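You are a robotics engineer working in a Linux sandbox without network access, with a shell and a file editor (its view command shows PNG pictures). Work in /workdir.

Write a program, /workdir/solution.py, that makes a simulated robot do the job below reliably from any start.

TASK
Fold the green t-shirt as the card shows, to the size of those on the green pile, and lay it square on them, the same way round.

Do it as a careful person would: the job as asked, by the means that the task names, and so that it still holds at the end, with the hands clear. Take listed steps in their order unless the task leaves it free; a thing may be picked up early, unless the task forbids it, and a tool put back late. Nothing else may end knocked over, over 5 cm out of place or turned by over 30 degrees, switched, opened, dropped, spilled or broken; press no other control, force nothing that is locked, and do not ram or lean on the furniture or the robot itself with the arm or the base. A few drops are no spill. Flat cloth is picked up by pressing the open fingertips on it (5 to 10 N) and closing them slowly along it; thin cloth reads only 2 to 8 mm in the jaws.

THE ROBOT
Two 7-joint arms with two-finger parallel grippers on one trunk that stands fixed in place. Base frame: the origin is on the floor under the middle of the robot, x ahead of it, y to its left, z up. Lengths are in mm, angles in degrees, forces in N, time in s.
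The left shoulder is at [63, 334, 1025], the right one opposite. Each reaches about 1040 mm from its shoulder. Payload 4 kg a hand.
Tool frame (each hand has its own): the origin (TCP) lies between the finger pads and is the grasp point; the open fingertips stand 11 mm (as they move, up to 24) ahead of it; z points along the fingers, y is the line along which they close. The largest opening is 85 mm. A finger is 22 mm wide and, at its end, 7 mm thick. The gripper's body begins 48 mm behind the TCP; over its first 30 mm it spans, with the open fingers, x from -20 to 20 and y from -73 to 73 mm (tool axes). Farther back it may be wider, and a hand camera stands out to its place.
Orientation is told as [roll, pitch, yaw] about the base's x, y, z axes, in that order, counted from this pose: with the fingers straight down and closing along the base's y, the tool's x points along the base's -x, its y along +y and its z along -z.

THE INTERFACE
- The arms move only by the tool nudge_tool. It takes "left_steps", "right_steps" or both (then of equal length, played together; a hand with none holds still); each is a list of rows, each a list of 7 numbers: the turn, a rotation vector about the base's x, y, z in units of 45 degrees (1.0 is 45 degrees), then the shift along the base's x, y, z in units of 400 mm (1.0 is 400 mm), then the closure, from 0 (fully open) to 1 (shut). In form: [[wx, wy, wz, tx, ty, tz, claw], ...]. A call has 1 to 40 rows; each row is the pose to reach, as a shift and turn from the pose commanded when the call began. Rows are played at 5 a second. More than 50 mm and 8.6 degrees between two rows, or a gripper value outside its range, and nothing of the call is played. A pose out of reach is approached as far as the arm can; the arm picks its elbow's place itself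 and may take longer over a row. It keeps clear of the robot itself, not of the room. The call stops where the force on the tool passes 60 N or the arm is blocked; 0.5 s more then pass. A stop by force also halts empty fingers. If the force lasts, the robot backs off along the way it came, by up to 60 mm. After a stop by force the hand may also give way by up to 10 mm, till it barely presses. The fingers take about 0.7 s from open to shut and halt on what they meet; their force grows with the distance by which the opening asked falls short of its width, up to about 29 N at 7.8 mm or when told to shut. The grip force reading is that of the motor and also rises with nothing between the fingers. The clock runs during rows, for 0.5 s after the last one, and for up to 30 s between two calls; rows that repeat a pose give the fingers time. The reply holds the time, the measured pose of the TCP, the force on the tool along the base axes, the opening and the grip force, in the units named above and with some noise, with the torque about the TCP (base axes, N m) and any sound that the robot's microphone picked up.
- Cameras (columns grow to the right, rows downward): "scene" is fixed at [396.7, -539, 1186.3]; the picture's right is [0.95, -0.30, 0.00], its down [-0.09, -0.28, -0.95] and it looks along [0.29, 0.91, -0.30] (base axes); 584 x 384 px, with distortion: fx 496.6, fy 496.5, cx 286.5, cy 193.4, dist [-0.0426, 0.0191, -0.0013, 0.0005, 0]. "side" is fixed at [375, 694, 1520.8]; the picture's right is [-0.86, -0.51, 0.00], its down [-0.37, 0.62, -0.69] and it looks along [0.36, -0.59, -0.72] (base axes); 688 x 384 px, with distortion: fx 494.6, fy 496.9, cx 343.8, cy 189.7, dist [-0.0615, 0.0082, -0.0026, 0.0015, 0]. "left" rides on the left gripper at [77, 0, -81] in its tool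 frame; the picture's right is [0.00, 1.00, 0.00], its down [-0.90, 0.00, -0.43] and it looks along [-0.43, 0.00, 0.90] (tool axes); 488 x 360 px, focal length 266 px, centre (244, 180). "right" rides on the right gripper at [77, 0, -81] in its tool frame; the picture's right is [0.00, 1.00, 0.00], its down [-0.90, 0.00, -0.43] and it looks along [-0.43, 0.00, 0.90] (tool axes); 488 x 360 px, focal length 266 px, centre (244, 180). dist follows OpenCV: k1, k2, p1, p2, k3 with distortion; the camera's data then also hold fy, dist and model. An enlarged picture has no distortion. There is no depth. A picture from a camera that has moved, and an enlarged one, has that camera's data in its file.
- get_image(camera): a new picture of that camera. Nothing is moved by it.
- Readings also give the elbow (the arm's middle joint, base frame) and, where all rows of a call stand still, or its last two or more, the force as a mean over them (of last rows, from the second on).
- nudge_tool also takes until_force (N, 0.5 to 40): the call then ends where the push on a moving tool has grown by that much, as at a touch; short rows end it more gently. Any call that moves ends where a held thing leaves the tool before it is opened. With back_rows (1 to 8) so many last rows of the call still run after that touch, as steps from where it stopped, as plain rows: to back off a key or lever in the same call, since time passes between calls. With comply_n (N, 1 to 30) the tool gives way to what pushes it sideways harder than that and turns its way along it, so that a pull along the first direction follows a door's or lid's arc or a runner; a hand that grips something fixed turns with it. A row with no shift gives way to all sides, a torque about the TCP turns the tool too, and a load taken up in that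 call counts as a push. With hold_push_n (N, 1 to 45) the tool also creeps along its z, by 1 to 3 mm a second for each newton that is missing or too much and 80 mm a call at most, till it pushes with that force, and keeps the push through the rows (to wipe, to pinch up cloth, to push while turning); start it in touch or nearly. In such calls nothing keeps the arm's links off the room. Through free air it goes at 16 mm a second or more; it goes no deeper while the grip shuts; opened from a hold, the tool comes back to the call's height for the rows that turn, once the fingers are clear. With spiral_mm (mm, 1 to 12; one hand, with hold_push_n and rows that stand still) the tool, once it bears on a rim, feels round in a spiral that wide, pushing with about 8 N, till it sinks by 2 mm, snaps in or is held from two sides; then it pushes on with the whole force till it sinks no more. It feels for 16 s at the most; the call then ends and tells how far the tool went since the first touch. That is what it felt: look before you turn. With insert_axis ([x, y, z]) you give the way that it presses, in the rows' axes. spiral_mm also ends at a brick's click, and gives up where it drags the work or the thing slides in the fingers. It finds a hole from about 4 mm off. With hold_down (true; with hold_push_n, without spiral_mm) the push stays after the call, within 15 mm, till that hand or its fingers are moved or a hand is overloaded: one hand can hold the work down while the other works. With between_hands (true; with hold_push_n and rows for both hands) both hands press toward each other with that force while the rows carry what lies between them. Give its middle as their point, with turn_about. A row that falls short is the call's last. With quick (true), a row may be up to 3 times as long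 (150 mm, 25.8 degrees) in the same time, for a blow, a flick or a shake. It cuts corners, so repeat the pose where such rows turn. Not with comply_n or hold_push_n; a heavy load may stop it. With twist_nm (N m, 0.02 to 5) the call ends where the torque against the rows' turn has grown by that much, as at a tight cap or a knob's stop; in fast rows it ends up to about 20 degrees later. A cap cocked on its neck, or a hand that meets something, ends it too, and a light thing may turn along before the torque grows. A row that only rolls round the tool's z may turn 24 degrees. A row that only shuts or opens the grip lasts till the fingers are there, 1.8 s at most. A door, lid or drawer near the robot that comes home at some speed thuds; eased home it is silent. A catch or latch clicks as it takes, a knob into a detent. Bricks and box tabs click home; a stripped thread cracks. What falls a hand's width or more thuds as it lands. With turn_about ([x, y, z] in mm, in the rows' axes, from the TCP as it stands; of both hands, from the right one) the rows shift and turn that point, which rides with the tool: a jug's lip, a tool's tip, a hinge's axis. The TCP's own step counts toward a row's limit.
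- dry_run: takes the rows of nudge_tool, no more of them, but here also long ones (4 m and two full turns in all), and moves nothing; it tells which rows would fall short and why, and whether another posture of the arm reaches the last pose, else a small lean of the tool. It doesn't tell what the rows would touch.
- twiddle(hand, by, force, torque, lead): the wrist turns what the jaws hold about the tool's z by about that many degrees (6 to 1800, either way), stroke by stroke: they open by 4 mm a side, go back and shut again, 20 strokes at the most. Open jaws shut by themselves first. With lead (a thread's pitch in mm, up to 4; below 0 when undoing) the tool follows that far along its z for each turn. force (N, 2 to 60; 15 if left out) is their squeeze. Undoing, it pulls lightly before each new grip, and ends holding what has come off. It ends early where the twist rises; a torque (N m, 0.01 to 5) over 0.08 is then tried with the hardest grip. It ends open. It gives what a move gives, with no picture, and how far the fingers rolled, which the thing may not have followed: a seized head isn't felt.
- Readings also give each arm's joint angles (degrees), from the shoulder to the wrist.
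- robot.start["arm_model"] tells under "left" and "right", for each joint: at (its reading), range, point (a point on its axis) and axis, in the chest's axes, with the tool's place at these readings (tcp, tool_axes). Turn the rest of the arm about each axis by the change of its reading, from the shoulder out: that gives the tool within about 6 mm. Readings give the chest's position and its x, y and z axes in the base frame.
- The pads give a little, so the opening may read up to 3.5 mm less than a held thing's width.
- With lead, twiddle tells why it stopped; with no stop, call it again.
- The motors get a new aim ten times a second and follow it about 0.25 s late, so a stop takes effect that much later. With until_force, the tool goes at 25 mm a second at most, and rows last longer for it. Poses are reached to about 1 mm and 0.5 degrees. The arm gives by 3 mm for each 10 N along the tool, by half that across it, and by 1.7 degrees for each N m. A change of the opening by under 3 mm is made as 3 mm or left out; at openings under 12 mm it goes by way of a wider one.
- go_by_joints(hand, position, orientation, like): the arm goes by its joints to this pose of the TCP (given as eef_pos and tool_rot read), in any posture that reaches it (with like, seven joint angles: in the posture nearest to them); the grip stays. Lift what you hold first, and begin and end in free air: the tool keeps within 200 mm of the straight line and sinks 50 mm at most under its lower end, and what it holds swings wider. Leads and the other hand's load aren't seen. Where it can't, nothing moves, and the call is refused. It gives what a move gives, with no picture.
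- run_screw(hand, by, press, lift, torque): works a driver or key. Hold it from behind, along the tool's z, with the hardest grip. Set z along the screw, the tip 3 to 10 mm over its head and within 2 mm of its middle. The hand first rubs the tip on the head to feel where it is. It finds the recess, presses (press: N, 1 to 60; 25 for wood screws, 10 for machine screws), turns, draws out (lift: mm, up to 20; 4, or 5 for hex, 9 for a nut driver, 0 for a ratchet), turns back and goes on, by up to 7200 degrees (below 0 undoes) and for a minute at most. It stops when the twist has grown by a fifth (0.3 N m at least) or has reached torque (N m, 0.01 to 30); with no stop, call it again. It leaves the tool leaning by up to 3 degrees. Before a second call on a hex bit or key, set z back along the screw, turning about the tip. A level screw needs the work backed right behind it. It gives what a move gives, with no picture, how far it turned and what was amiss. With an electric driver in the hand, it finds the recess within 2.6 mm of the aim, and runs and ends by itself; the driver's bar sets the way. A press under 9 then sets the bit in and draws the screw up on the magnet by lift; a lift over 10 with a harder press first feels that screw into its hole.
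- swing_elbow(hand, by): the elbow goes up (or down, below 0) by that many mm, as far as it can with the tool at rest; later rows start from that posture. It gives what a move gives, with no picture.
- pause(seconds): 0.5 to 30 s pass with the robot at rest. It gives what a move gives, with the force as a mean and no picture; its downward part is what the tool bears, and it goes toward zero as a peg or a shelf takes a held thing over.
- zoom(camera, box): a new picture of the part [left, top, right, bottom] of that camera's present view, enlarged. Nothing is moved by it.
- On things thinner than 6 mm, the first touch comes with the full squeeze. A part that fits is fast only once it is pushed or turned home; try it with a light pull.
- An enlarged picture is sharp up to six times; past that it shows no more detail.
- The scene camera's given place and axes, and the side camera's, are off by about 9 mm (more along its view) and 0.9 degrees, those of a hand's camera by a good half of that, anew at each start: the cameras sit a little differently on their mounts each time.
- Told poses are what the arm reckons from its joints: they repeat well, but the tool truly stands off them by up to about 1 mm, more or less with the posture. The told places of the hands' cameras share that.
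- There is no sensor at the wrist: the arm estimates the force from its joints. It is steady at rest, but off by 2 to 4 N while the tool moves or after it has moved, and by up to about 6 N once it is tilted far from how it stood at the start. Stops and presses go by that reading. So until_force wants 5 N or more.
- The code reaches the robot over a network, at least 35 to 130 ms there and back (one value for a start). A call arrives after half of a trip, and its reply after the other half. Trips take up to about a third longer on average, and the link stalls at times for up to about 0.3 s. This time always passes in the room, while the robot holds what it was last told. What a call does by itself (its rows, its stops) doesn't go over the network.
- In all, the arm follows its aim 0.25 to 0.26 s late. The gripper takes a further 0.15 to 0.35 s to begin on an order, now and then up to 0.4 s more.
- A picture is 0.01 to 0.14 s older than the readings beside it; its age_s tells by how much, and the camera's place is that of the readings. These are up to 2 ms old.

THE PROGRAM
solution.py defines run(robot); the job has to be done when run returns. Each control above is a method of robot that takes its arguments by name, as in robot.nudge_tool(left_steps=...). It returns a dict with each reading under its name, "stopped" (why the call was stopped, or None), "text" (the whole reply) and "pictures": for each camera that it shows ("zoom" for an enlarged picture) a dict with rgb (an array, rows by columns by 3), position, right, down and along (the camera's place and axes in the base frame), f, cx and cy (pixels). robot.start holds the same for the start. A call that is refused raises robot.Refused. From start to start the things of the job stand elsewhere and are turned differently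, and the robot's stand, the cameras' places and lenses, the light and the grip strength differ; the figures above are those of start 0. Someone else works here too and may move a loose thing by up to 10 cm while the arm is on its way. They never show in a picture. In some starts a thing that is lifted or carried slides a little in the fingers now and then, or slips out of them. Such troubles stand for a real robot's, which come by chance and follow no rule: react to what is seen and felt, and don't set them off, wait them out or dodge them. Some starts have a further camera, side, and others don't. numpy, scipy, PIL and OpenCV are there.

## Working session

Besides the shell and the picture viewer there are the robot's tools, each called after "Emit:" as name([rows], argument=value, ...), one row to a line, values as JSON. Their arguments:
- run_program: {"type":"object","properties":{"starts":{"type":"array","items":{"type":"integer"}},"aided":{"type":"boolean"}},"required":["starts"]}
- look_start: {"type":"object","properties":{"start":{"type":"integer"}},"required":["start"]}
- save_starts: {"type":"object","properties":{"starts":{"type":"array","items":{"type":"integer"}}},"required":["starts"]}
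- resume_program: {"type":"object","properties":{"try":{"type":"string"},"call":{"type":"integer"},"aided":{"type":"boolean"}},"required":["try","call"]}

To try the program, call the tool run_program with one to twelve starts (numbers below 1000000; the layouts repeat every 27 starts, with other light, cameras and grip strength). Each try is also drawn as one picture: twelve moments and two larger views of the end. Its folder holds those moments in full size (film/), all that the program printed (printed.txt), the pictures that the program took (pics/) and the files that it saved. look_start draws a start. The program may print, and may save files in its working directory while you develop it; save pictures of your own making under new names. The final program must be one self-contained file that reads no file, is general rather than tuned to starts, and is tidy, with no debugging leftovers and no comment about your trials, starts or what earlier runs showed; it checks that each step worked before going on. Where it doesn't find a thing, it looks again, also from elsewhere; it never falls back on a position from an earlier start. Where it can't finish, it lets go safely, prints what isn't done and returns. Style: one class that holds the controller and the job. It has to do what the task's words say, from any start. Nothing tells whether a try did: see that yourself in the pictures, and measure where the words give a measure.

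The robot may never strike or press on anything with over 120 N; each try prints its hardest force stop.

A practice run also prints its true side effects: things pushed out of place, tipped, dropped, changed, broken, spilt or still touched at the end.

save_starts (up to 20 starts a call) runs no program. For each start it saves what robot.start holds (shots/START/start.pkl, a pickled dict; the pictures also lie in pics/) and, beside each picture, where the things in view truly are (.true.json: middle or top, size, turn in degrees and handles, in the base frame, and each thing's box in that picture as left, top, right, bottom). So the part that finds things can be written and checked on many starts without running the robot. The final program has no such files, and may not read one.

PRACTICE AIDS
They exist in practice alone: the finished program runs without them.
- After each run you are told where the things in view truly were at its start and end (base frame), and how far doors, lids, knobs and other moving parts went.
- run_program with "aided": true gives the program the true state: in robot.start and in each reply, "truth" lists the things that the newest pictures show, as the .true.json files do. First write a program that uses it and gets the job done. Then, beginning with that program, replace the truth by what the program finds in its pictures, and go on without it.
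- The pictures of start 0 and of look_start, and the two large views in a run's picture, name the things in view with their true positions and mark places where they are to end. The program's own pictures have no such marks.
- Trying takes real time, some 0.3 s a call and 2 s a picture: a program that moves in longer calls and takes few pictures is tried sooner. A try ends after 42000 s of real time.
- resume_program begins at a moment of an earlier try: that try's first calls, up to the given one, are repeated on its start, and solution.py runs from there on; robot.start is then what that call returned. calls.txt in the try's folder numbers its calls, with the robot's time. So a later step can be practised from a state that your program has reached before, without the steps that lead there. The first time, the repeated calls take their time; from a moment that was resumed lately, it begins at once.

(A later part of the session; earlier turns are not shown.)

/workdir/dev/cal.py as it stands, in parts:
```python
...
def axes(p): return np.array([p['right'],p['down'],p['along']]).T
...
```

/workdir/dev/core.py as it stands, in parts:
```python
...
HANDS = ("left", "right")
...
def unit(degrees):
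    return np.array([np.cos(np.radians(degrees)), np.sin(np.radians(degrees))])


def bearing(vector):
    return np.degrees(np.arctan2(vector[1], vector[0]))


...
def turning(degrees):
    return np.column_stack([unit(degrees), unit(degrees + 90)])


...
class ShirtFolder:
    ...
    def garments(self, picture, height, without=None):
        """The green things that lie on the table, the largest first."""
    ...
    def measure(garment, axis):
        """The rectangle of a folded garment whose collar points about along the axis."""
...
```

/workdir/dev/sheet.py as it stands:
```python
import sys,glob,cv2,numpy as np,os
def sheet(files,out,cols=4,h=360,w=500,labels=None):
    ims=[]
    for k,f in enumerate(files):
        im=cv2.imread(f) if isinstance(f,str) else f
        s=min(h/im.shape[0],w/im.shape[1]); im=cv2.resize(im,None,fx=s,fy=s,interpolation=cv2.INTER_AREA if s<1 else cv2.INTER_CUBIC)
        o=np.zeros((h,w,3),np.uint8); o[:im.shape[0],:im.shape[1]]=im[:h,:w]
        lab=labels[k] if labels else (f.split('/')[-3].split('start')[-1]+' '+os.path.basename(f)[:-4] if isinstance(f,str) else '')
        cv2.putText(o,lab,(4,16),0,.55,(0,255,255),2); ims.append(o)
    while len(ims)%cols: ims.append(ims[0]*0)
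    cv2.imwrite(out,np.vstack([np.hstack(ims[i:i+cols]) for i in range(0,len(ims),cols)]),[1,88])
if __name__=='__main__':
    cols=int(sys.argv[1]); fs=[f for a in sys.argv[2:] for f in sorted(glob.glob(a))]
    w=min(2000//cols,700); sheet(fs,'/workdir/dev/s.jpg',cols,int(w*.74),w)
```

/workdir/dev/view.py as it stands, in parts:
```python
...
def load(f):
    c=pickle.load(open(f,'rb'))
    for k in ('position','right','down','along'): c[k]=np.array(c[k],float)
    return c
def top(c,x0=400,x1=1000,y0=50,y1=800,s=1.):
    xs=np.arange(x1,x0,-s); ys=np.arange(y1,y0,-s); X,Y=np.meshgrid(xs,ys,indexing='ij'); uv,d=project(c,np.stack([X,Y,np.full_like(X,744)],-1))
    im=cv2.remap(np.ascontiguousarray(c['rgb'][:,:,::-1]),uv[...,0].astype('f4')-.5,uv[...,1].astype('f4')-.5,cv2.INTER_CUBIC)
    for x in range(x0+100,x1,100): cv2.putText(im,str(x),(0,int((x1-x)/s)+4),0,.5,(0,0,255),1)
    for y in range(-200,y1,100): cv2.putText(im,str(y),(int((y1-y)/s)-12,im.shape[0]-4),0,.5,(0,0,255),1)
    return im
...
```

View /workdir/dev/c.jpg

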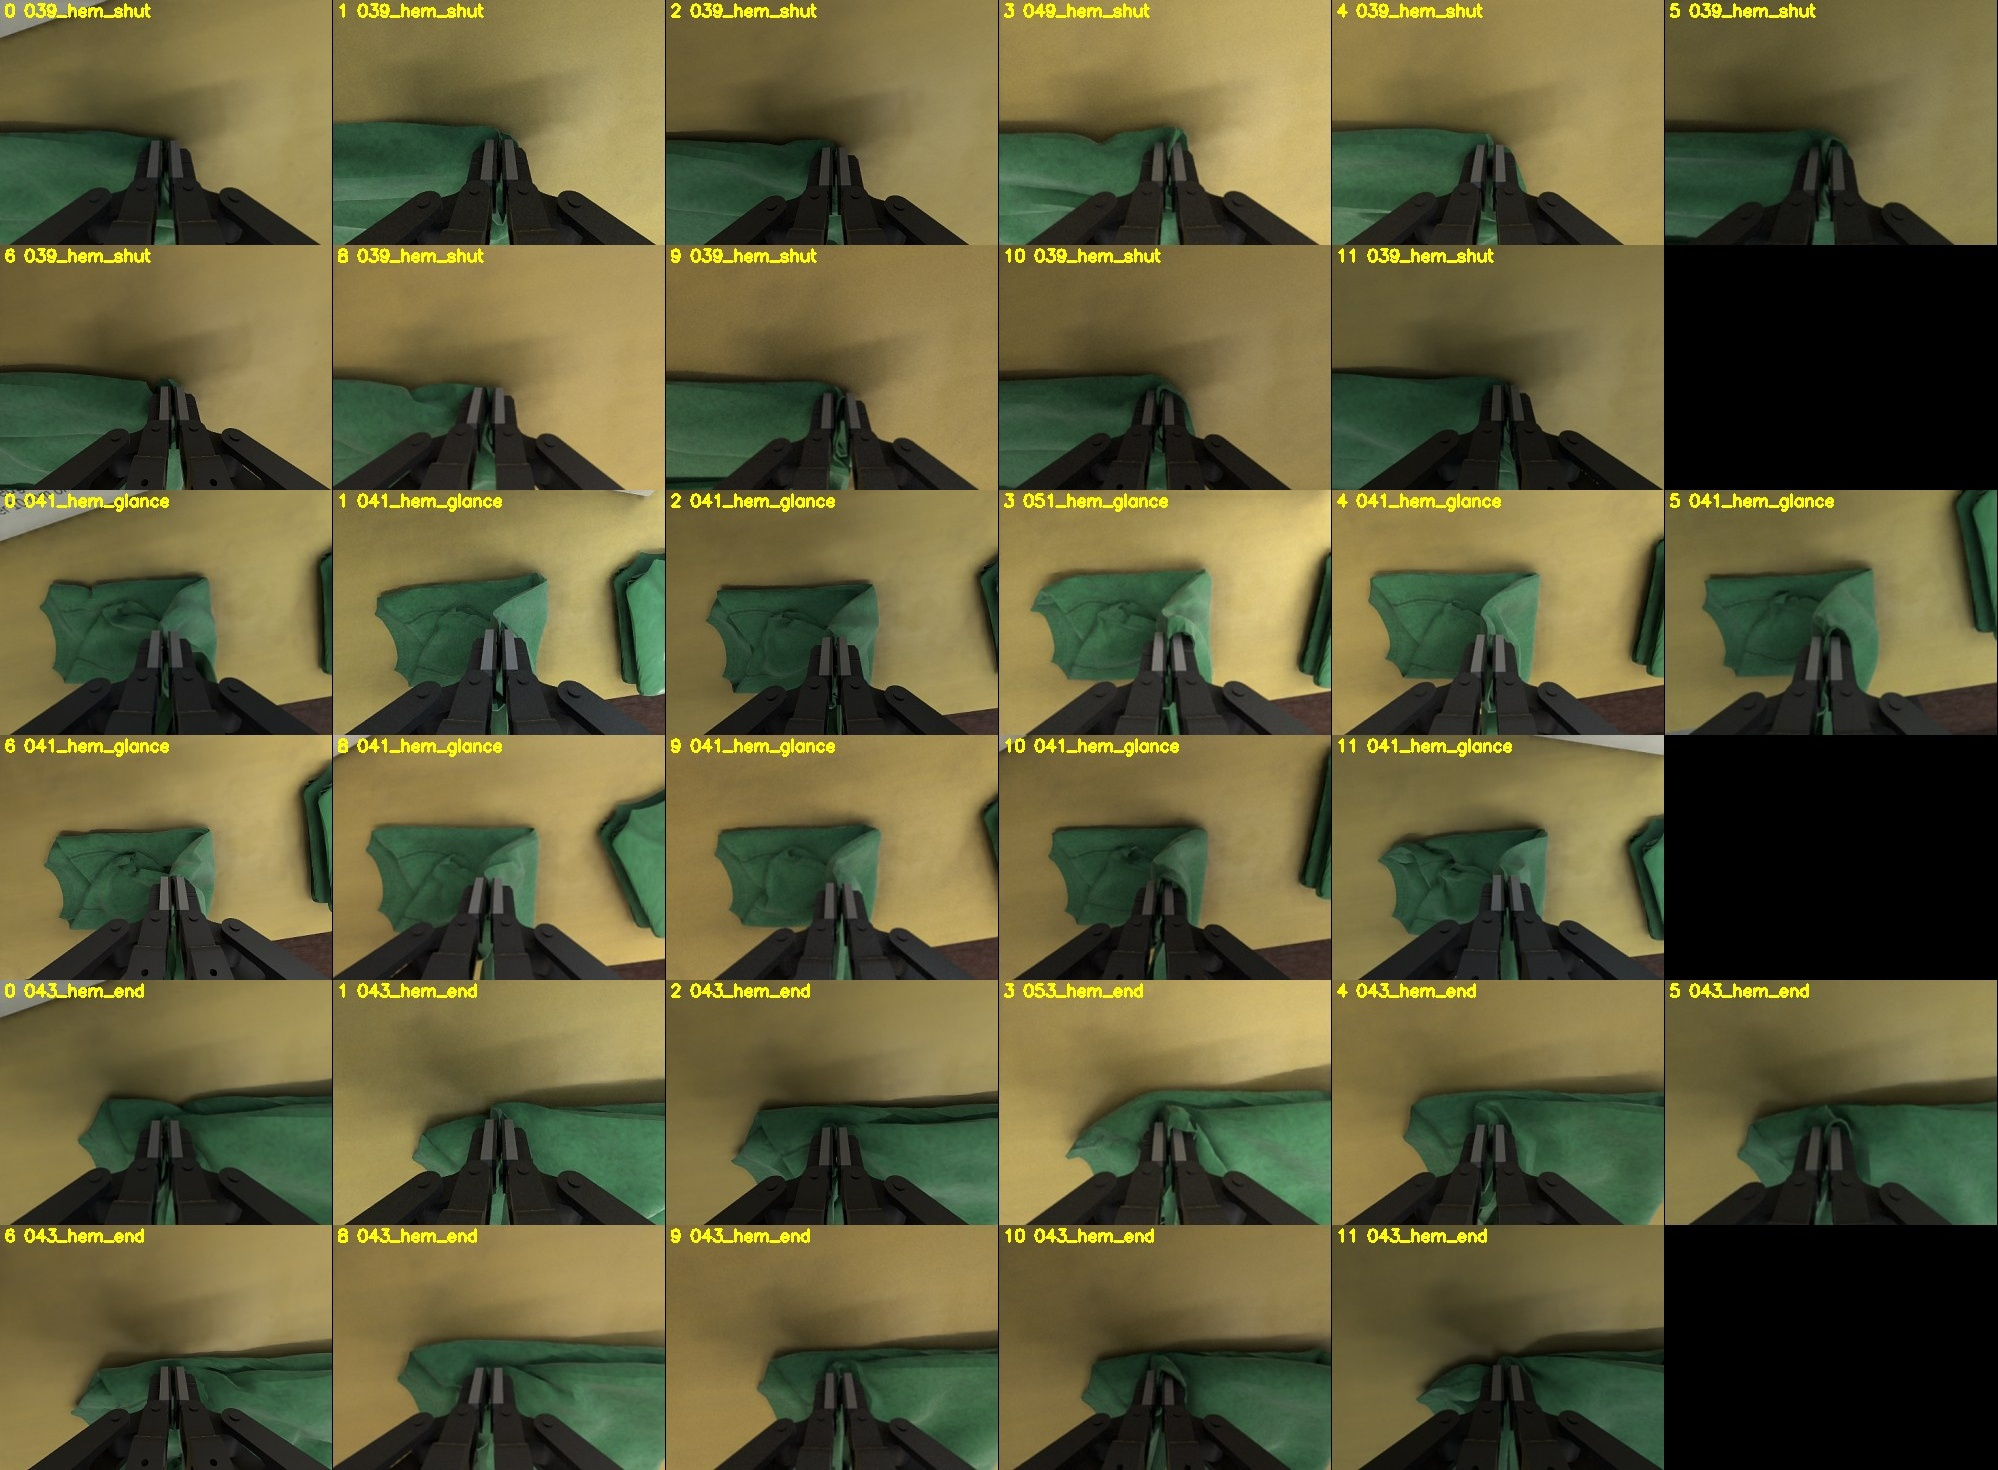

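```bash
cd /workdir; for k in 3 7; do echo == $k; grep -E "==|side|TROUBLE|pinch|stop|LATE" runs/012_start$k/log.txt | sed 's/np.float64//g' | cut -c1-220 | head -40; done; python3 dev/st.py 012 shake_zoom all 6 400 900 100 850; cp dev/s.jpg dev/a.jpg; python3 dev/st.py 012 stretch_zoom all 6 400 900 50 800;  python3 -c "
import cv2,numpy as np
cv2.imwrite('dev/c.jpg',np.vstack([cv2.imread('dev/'+n+'.jpg') for n in 'as']))"
```

```text
== 3
  #17 t=37.5 real=73 l:[599.6, 498.3, 0.7, -0.1, 0.1, -0.0] F[-1.5, -0.3, 0.6] o19.4 j7=30.7 stopped in row 2 (left hand): the force on the tool changed by as much as was asked; the c
  side {'neck': (0.45), 'sleeve': (0.7), 'side': (0.09), 'hem': (0.0)} [653.7, 327.6] -136.1 fold None
== shake_out
  pinch {'left': ([726.7, 90.6], 135)} (40,) {'thickness': 12}
  side {'neck': (0.2), 'sleeve': (0.8), 'side': (0.0), 'hem': (0.0)} [756.5, 491.5] 160.4 fold None
== stretch_out
  pinch {'left': ([633.7, 703.9], -103), 'right': ([576.2, 306.0], 86)} (30,) {'thickness': 8}
  #39 t=93.6 real=1650 l:[514.2, 618.6, 368.9, 32.4, 12.4, 7.5] F[-2.3, -5.4, -0.2] o5.8 j7=9.7 stopped in row 3 (left hand): the force on the tool changed by as much as was asked; the c
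  side {'neck': (0.49), 'sleeve': (0.61), 'side': (0.0), 'hem': (0.0)} [840.1, 248.3] 151.8 fold None
== shake_out
  pinch {'left': ([855.2, 572.8], -114)} (40,) {'thickness': 12}
  side {'neck': (0.62), 'sleeve': (0.6), 'side': (0.0), 'hem': (0.0)} [502.8, 439.2] 7.1 fold None
== stretch_out
  pinch {'left': ([628.9, 704.5], -118), 'right': ([615.5, 295.2], 84)} (30,) {'thickness': 8}
  #63 t=155.1 real=3221 l:[513.9, 645.1, 368.6, 34.7, 12.3, 8.1] F[-2.3, -5.6, -0.4] o5.0 j7=10.0 stopped in row 2 (left hand): the force on the tool changed by as much as was asked; the c
  side {'neck': (0.92), 'sleeve': (0.93), 'side': (0.88), 'hem': (0.11)} [672.7, 549.3] -49.5 fold None
== spread
  pinch {'left': ([563.2, 309.9], -49), 'right': ([815.8, 149.7], -49)} (26,) {'thickness': 4}
  side {'neck': (0.1), 'sleeve': (0.8), 'side': (0.89), 'hem': (0.47)} [772.7, 715.3] -98.7 fold (array([84.42050956, 79.14462529]), (5.035853536100788))
== spread
  pinch {'left': ([530.7, 640.4], -99), 'right': ([570.8, 360.0], -99)} (26,) {'thickness': 4}
  side {'neck': (0.95), 'sleeve': (0.93), 'side': (0.94), 'hem': (0.96)} [778.5, 701.9] -98.7 fold (array([88.96566508, 73.12003274]), (3.4907032693517266))
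== fold_side
  pinch {'left': ([526.5, 632.1], -99), 'right': ([566.4, 322.6], -99)} (26,) {'thickness': 4}
SURVEY 46 side 70682 0 {'centre': [736.0, 505.0, 749.0], 'top_z': 783.0, 'own_corners': [[725.0, 289.0, 748.0], [636.0, 295.0, 753.0], [796.0, 592.0, 763.0], [722.0, 618.0, 756.0]], 'lies_open': 0.49, 'neck': [768.0, 695
== fold_hem
  pinch {'left': ([766.1, 292.3], 169), 'right': ([627.6, 309.0], 169)} (32,) {'thickness': 8, 'right_lean': 25}
== turn_over
  pinch {'left': ([750.1, 160.1], 171), 'right': ([614.2, 191.2], 171)} (44,) {'thickness': 22, 'right_lean': 25}
== 7
  #17 t=39.8 real=78 l:[599.3, 500.2, 0.5, -0.0, -0.0, -0.1] F[-0.8, 0.3, 1.3] o20.5 j7=31.1 stopped in row 2 (left hand): the force on the tool changed by as much as was asked; the c
  side {'neck': (0.48), 'sleeve': (0.7), 'side': (0.09), 'hem': (0.0)} [655.0, 326.2] -136.3 fold None
== shake_out
  pinch {'left': ([727.0, 88.7], 130)} (40,) {'thickness': 12}
  side {'neck': (0.3), 'sleeve': (0.6), 'side': (0.46), 'hem': (0.03)} [492.4, 269.1] 91.9 fold None
== stretch_out
  pinch {'left': ([631.2, 703.8], -108), 'right': ([586.2, 299.9], 72)} (30,) {'thickness': 8}
  #39 t=97.7 real=1661 l:[513.7, 627.4, 368.1, 33.3, 12.4, 7.8] F[-0.2, -4.3, -0.2] o6.5 j7=10.5 stopped in row 2 (left hand): the force on the tool changed by as much as was asked; the c
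  side {'neck': (0.67), 'sleeve': (0.48), 'side': (0.0), 'hem': (0.0)} [866.2, 582.1] -158.4 fold None
== shake_out
  pinch {'left': ([825.9, 187.5], 94)} (40,) {'thickness': 12}
  side {'neck': (0.47), 'sleeve': (0.87), 'side': (0.01), 'hem': (0.0)} [736.7, 503.3] 158.4 fold None
== stretch_out
  pinch {'left': ([625.1, 707.9], -122), 'right': ([550.1, 325.3], 83)} (30,) {'thickness': 8}
  side {'neck': (0.92), 'sleeve': (0.91), 'side': (0.95), 'hem': (0.04)} [618.3, 274.4] 35.1 fold None
== shake_out
  pinch {'left': ([571.3, 529.0], -46)} (40,) {'thickness': 12}
  side {'neck': (0.66), 'sleeve': (0.66), 'side': (0.0), 'hem': (0.0)} [789.1, 460.2] -177.5 fold (array([151.93966777, 193.70552422]), (16.95414541256943))
== stretch_out
  pinch {'left': ([646.8, 708.8], -68), 'right': ([685.6, 284.6], 78)} (30,) {'thickness': 8}
  #87 t=214.5 real=4344 l:[512.4, 628.3, 369.1, 33.1, 12.5, 7.9] F[-1.4, -2.7, -0.6] o7.5 j7=7.3 stopped in row 2 (left hand): the force on the tool changed by as much as was asked; the c
  side {'neck': (0.0), 'sleeve': (0.42), 'side': (0.88), 'hem': (0.81)} [956.6, 358.0] 172.1 fold (array([195.31185747, 153.22467885]), (60.42379743924019))
== shake_out
  pinch {'left': ([821.9, 157.9], 101)} (40,) {'thickness': 12}
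  side {'neck': (0.59), 'sleeve': (0.55), 'side': (0.3), 'hem': (0.0)} [529.0, 518.5] -30.1 fold (array([184.41975455, -94.25689883]), (24.339299964854916))
== stretch_out
  pinch {'left': ([625.4, 705.1], -107), 'right': ([686.1, 239.3], 93)} (30,) {'thickness': 8}
  side {'neck': (0.91), 'sleeve': (0.9), 'side': (0.93), 'hem': (0.07)} [618.1, 548.0] -43.5 fold None
== spread
  pinch {'left': ([530.2, 301.7], -43), 'right': ([820.6, 157.1], -43)} (26,) {'thickness': 4}
  side {'neck': (0.14), 'sleeve': (0.72), 'side': (0.97), 'hem': (0.97)} [742.9, 704.8] -99.1 fold (array([86.25749231, 90.31346565]), (10.662095187377446))
== spread
  pinch {'left': ([501.0, 633.1], -99), 'right': ([538.5, 327.1], -99)} (26,) {'thickness': 4}
  side {'neck': (0.0), 'sleeve': (0.68), 'side': (0.94), 'hem': (0.88)} [713.9, 702.0] -92.3 fold (array([123.76382388,  73.93278626]), (10.397740521626588))
== fold_side
  pinch {'left': ([501.0, 588.2], -92), 'right': ([549.8, 308.4], -92)} (26,) {'thickness': 4}
LATE
```

View /workdir/dev/c.jpg

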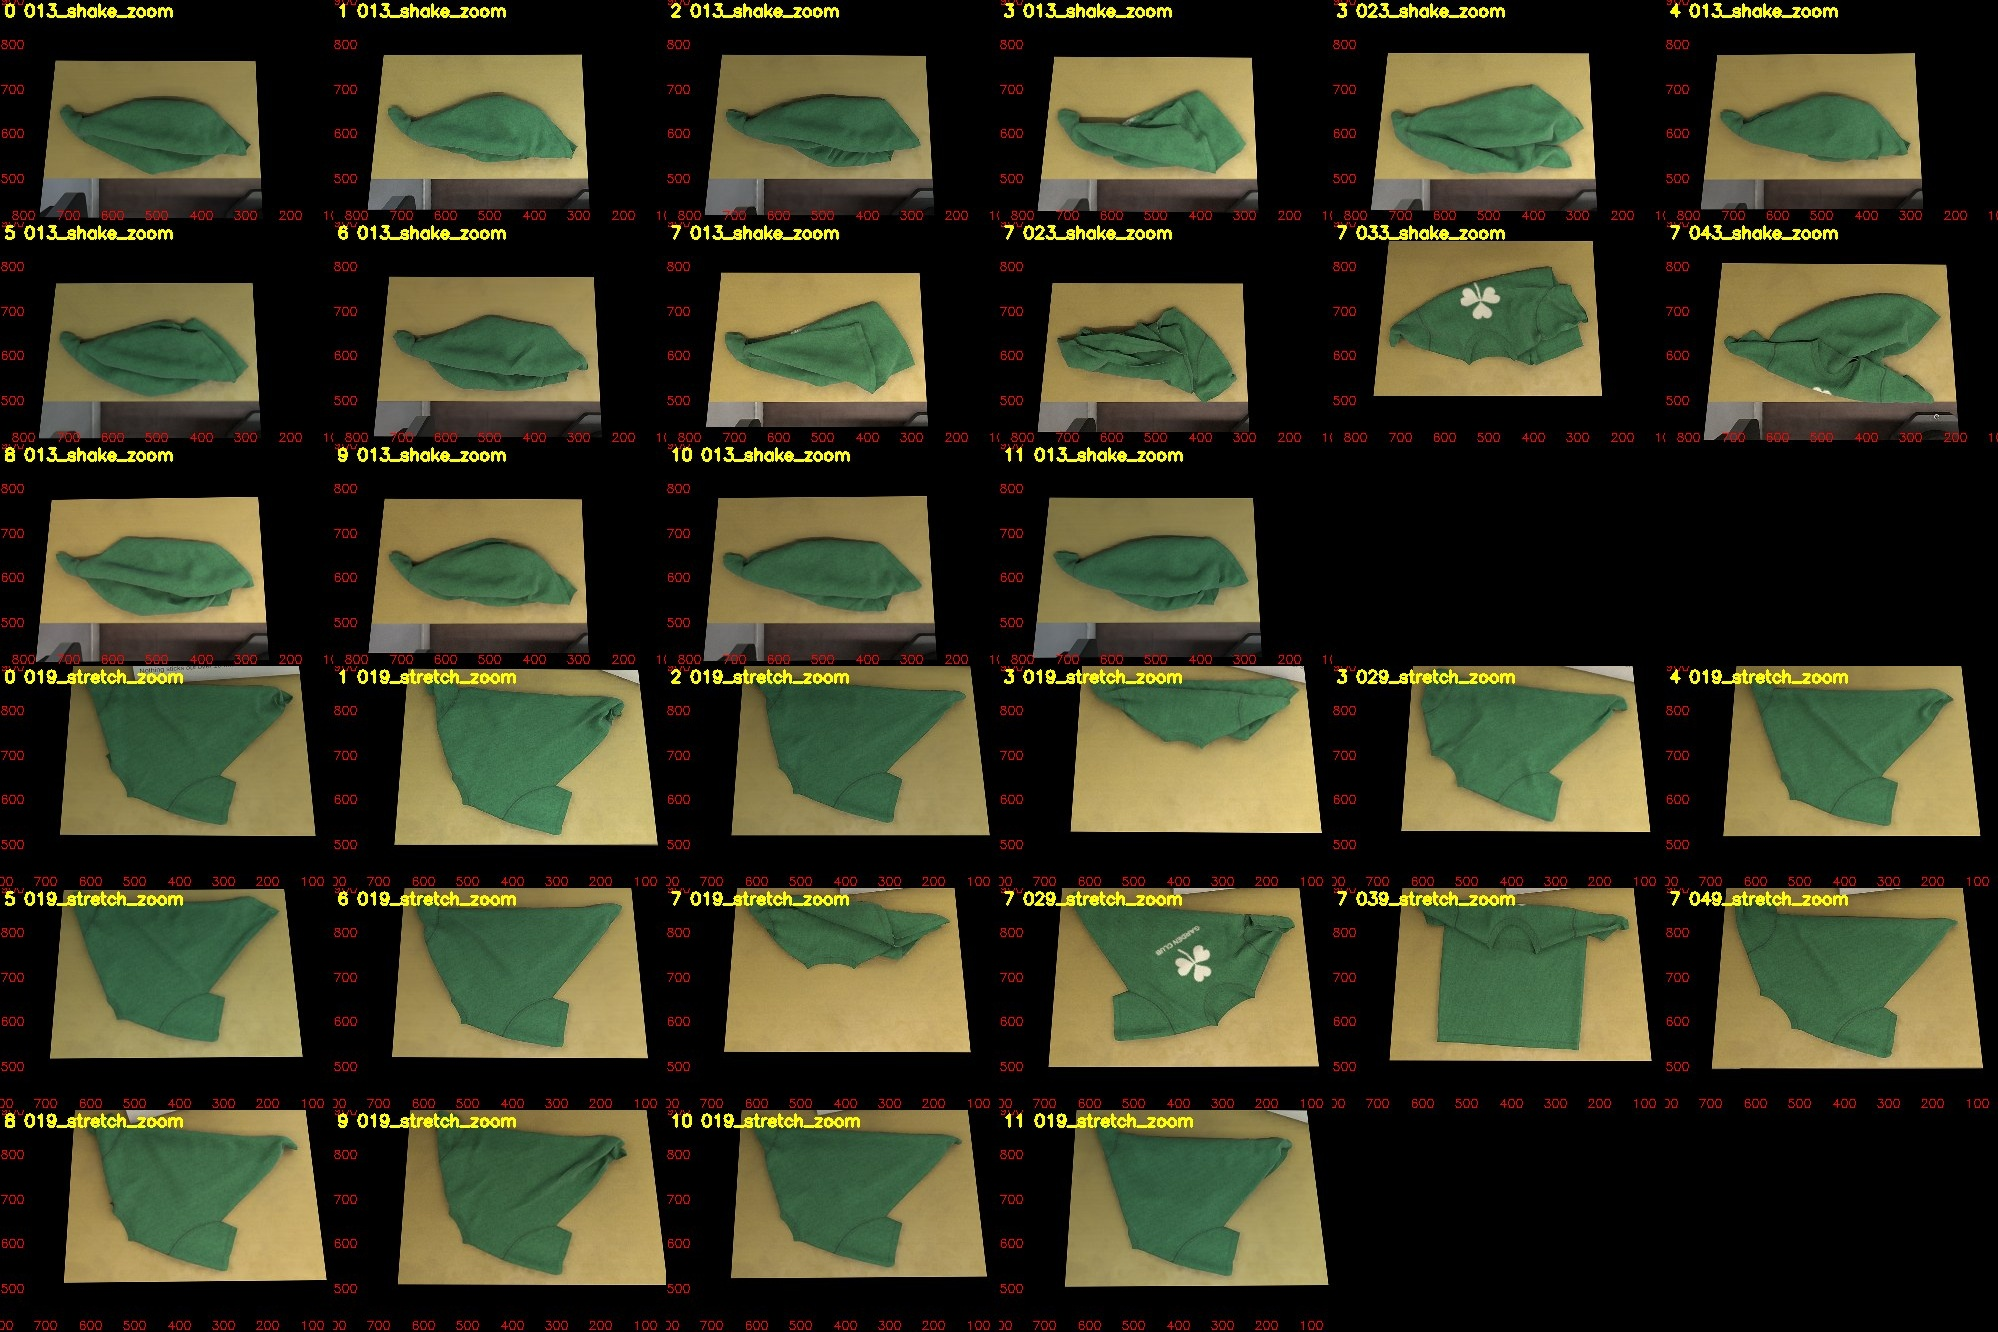

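```bash
cd /workdir; python3 dev/st.py 012 turn_shut 1 6 raw; cp dev/s.jpg dev/a.jpg; python3 dev/st.py 012 turn_glance 0 6 raw; cp dev/s.jpg dev/b.jpg;  python3 dev/st.py 012 turn_end 1 6 raw; python3 -c "
import cv2,numpy as np
cv2.imwrite('dev/c.jpg',np.vstack([cv2.imread('dev/'+n+'.jpg') for n in 'abs']))"; for k in 0 1 2 3 4 5 6 8 9 10 11; do grep -A12 "== turn_over" runs/012_start$k/log.txt | grep -E "#" | sed -n '4p' | sed -E 's/real=[0-9]+ //; s/j7=[-0-9.]+//g' | cut -c1-200; done
```

```text
  #104 t=212.4 l:[759.2, 182.5, 6.7, -8.5, 3.2, -0.5] F[-1.4, -0.7, 6.0] o7.5  r:[632.3, 213.3, 6.7, -8.5, 24.8, -3.4] F[2.5, -2.3, 4.2] o6.9  
  #104 t=256.9 l:[748.2, 165.5, 10.8, -7.4, 2.2, -0.1] F[0.1, 1.8, 5.8] o7.3  r:[609.7, 203.5, 3.4, -7.5, 24.9, -3.1] F[0.0, 2.7, 6.5] o7.9  
  #104 t=220.6 l:[760.3, 187.0, 7.5, -9.6, 3.0, -0.6] F[-1.5, -0.6, 6.5] o8.2  r:[623.3, 212.4, 8.4, -9.7, 25.1, -4.0] F[-0.5, -2.9, 5.6] o6.6  
  #128 t=294.6 l:[751.4, 160.0, 7.1, -8.9, 2.4, -0.3] F[-1.8, -1.1, 5.9] o6.8  r:[618.3, 190.8, 6.6, -9.0, 25.0, -3.9] F[-0.2, 2.4, 5.8] o6.5  
  #104 t=217.3 l:[753.0, 190.0, 8.1, -10.6, 2.3, -0.3] F[0.4, 0.2, 6.9] o7.9  r:[610.6, 220.7, 6.9, -10.5, 25.3, -4.1] F[-0.4, 1.1, 5.0] o7.6  
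  #104 t=252.5 l:[741.0, 157.9, 8.3, -12.0, 1.1, 0.1] F[-0.1, 1.8, 5.9] o7.8  r:[608.1, 199.2, 4.7, -11.6, 24.7, -4.5] F[1.9, 0.9, 7.5] o6.8  
  #104 t=223.8 l:[730.6, 179.5, 8.7, -11.3, -0.1, 0.0] F[0.0, 0.6, 5.6] o7.2  r:[597.3, 213.4, 6.9, -11.1, 24.9, -5.0] F[-0.3, -0.2, 5.0] o8.5  
  #105 t=221.9 l:[772.9, 184.6, 6.7, -10.5, 5.1, -0.6] F[-5.1, 0.5, 4.4] o8.1  r:[635.3, 214.2, 7.2, -10.6, 25.1, -4.2] F[0.9, -0.5, 5.3] o7.2  
  #105 t=229.7 l:[751.5, 165.8, 7.6, -8.7, 2.3, -0.1] F[-0.8, 0.3, 6.8] o8.7  r:[621.2, 198.0, 7.4, -8.8, 24.8, -3.4] F[-1.0, -0.1, 6.7] o7.3  
  #105 t=236.3 l:[756.3, 178.2, 7.9, -11.3, 2.7, -0.6] F[-3.0, -1.3, 6.8] o8.2  r:[623.6, 216.4, 6.7, -11.0, 24.9, -4.6] F[0.4, -2.9, 6.9] o8.2  
  #105 t=239.6 l:[764.2, 170.1, 7.8, -4.7, 4.2, -0.2] F[0.1, 0.3, 6.3] o9.0  r:[623.0, 194.6, 7.5, -4.9, 25.0, -2.0] F[-0.5, -2.9, 7.2] o7.0  
```

View /workdir/dev/c.jpg

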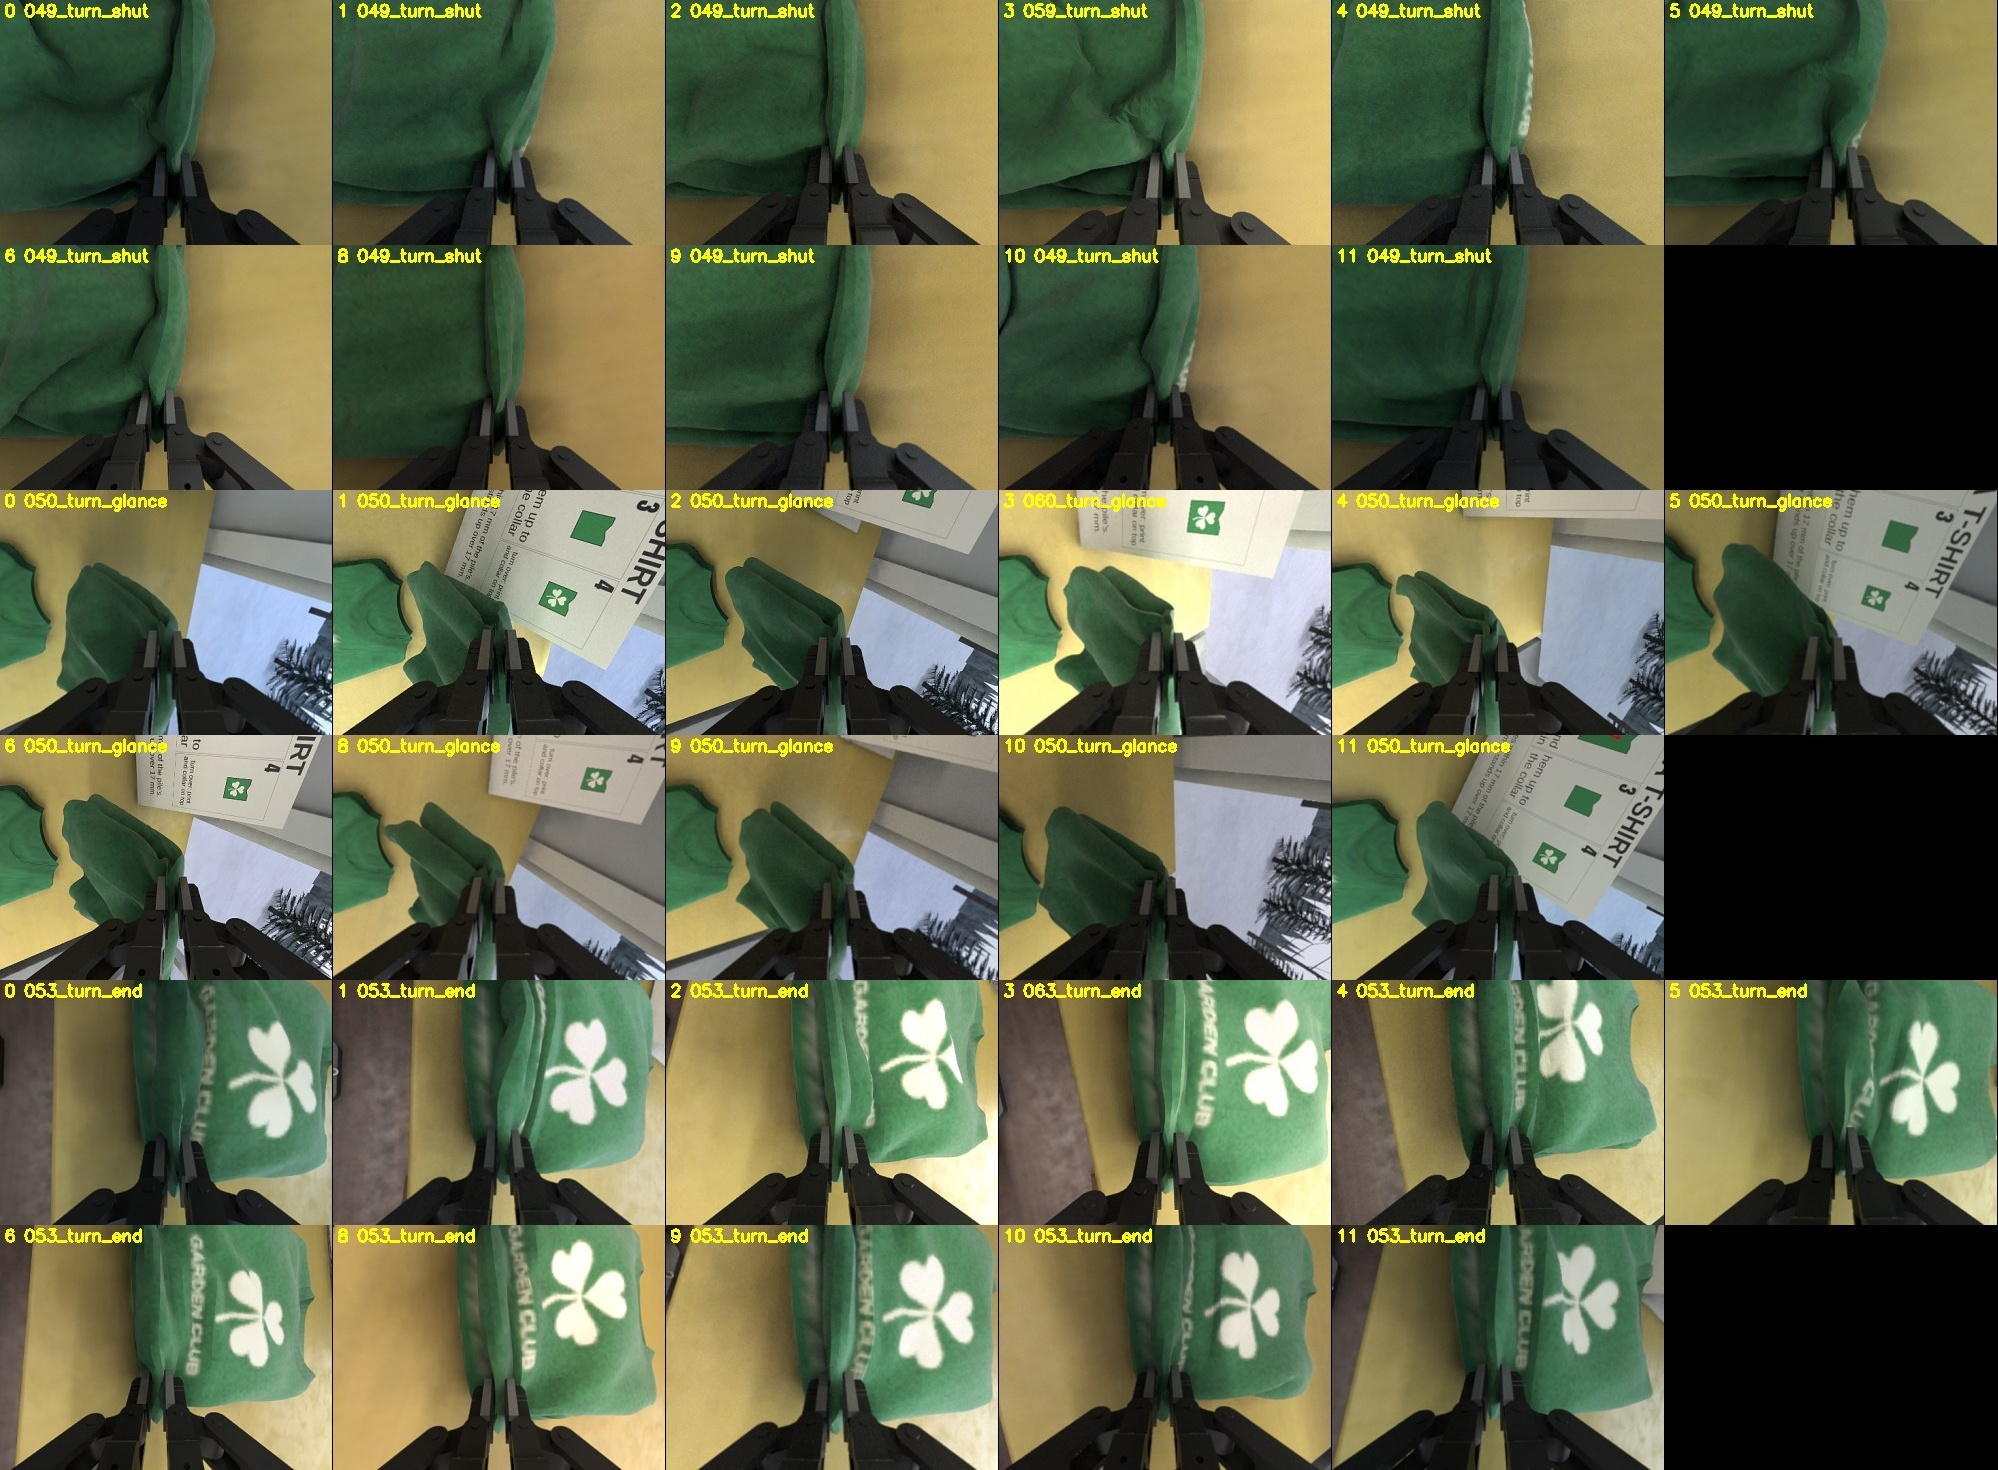

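```bash
cd /workdir; cat > dev/hemcal.py <<'E'
import sys,glob,re; sys.path.insert(0,'/workdir/dev')
from view import load
from core import *
class R: start={}
def mk(p):
    s=ShirtFolder(R()); s.mount=p['mount']; s.table=p['table']; return s
def big(p,h,near):
    s=mk(p); gs=s.garments(p,h); return min(gs,key=lambda g:np.linalg.norm(g['centre']-near))
def fit(points,normals,g,origin,axes):
    tree=cKDTree(np.column_stack([g['outline'],20*g['normals']]))
    for _ in range(15):
        placed=origin+points@axes.T; gap,index=tree.query(np.column_stack([placed,20*normals@axes.T])); w=np.exp(-(gap/13)**2)
        pivot,normal=placed.mean(0),g['normals'][index]
        rows=np.column_stack([normal,((placed-pivot)@turning(90).T*normal).sum(1)/100]); miss=((g['outline'][index]-placed)*normal).sum(1)
        st=np.linalg.solve(rows.T*w@rows+.1*np.eye(3),rows.T*w@miss); t=turning(np.degrees(st[2]/100)); origin,axes=pivot+st[:2]+t@(origin-pivot),t@axes
    return origin,axes,w.mean()
run=sys.argv[1]
for d in sorted(glob.glob(f'/workdir/runs/{run}_start*'),key=lambda d:int(d.split('start')[-1])):
    F=lambda n:sorted(glob.glob(f'{d}/my/*{n}*'))
    if not F('hem_all'): continue
    strip=ShirtFolder.measure(big(load(F('side_all')[-1]),8,(740,500)),unit(79)); a=strip['axis']; A=np.column_stack([a,strip['across']]); top=strip['middle']+a*strip['length']/2
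    P=(strip['outline']-top)@A; N=strip['normals']@A; k=P[:,0]>-140
    out=[]
    for f in (F('hem_glance')[-2],F('hem_all')[-1]):
        g=big(load(f),5,(700,270)); o=top+a*((g['outline']@a).max()-top@a); o,B,w=fit(P[k],N[k],g,o,A); out.append((o,B,w,g))
    o,B,w,g=out[1]; sh=load(F('hem_shut')[-1])['pose']; en=load(F('hem_end')[-1])['pose']
    Q=(g['outline']-o)@B; M=g['normals']@B; e=(M[:,0]<-.8)&(Q[:,0]<-150); line=np.polyfit(Q[e,1],Q[e,0],1)
    s=f"{d.split('start')[-1]:>2} glance {out[0][0].round()} {bearing(out[0][1][:,0])-bearing(a):.1f} w{out[0][2]:.2f} later {(o-out[0][0]).round()} {bearing(B[:,0])-bearing(out[0][1][:,0]):.1f} skew {np.degrees(line[0]):.1f}"
    for h in HANDS:
        m=(sh[h][:2]-top)@A; f=(en[h][:2]-out[0][0])@out[0][1]; v=np.polyval(line,m[1]); edge=P[abs(P[:,1]-m[1])<8,0].min()
        s+=f" | {h[0]} mat {m.round()} edge {edge:.0f} fin {f.round()} fold {v:.0f} loop {edge+29+f[0]-2*v:.0f}"
    print(s)
E
python3 dev/hemcal.py 012
```

```text
 0 glance [726. 381.] -0.0 w0.86 later [ 2. -0.] 0.1 skew 1.3 | l mat [-393.  -71.] edge -423 fin [-71. -65.] fold -233 loop 1 | r mat [-405.   63.] edge -435 fin [-60.  71.] fold -230 loop -6
 1 glance [699. 380.] 3.0 w0.83 later [2. 5.] 2.3 skew 8.6 | l mat [-413.  -74.] edge -426 fin [-71. -81.] fold -236 loop 5 | r mat [-418.   65.] edge -435 fin [-55.  62.] fold -215 loop -29
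 2 glance [718. 390.] 2.2 w0.84 later [3. 1.] -1.2 skew 0.5 | l mat [-390.  -73.] edge -418 fin [-88. -72.] fold -238 loop 0 | r mat [-400.   69.] edge -430 fin [-71.  70.] fold -237 loop 3
 3 glance [715. 386.] 0.7 w0.92 later [ 7. -1.] -1.3 skew 1.4 | l mat [-405.  -71.] edge -420 fin [-79. -67.] fold -238 loop 7 | r mat [-412.   64.] edge -432 fin [-68.  72.] fold -235 loop -0
 4 glance [713. 375.] 1.4 w0.91 later [-0.  3.] -1.2 skew -1.0 | l mat [-391.  -75.] edge -420 fin [-72. -67.] fold -220 loop -23 | r mat [-402.   67.] edge -436 fin [-50.  78.] fold -222 loop -12
 5 glance [705. 377.] 0.4 w0.91 later [ 3. -1.] 0.6 skew 4.9 | l mat [-408.  -69.] edge -422 fin [-69. -71.] fold -230 loop -3 | r mat [-421.   59.] edge -440 fin [-49.  65.] fold -219 loop -23
 6 glance [704. 395.] 0.6 w0.83 later [ 3. -2.] -1.9 skew 0.7 | l mat [-391.  -72.] edge -415 fin [-90. -80.] fold -249 loop 21 | r mat [-388.   69.] edge -419 fin [-87.  60.] fold -247 loop 17
 8 glance [739. 384.] -0.7 w0.80 later [-2.  1.] -0.6 skew -0.3 | l mat [-393.  -74.] edge -423 fin [-74. -61.] fold -232 loop -5 | r mat [-397.   66.] edge -430 fin [-70.  83.] fold -232 loop -6
 9 glance [715. 378.] 0.4 w0.90 later [1. 3.] 1.2 skew 4.2 | l mat [-410.  -70.] edge -424 fin [-68. -70.] fold -230 loop -4 | r mat [-415.   61.] edge -432 fin [-58.  67.] fold -220 loop -21
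10 glance [720. 376.] 0.6 w0.86 later [2. 1.] 1.6 skew 4.5 | l mat [-396.  -72.] edge -425 fin [-68. -71.] fold -233 loop 1 | r mat [-412.   66.] edge -445 fin [-47.  70.] fold -222 loop -19
11 glance [708. 385.] 2.3 w0.74 later [3. 6.] 0.5 skew 4.6 | l mat [-411.  -73.] edge -424 fin [-76. -79.] fold -237 loop 3 | r mat [-415.   64.] edge -433 fin [-62.  61.] fold -226 loop -14
```

```bash
cd /workdir; python3 - <<'E'
import sys,glob; sys.path.insert(0,'dev')
from view import load
import cv2,numpy as np
rows=[]
for k in (2,4,8,11):
    a=load(sorted(glob.glob(f'runs/012_start{k}/my/*turn_look*'))[-1])['rgb'][100:250,160:360,::-1]
    b=load(glob.glob(f'runs/012_start{k}/my/*turn_final*')[0])
    P=np.array([*b['pile']['middle'],790])-b['position']; u=int(b['cx']+b['f']*(P@b['right'])/(P@b['along'])); v=int(b['cy']+b['f']*(P@b['down'])/(P@b['along']))
    im=cv2.copyMakeBorder(b['rgb'][:,:,::-1].copy(),150,150,150,150,0)[v+150-90:v+150+90,u+150-120:u+150+120]
    rows.append(np.vstack([cv2.resize(x,(500,375),interpolation=cv2.INTER_CUBIC) for x in(a,im)]))
cv2.imwrite('dev/c.jpg',np.hstack(rows))
E
```

```text
(no output)
```

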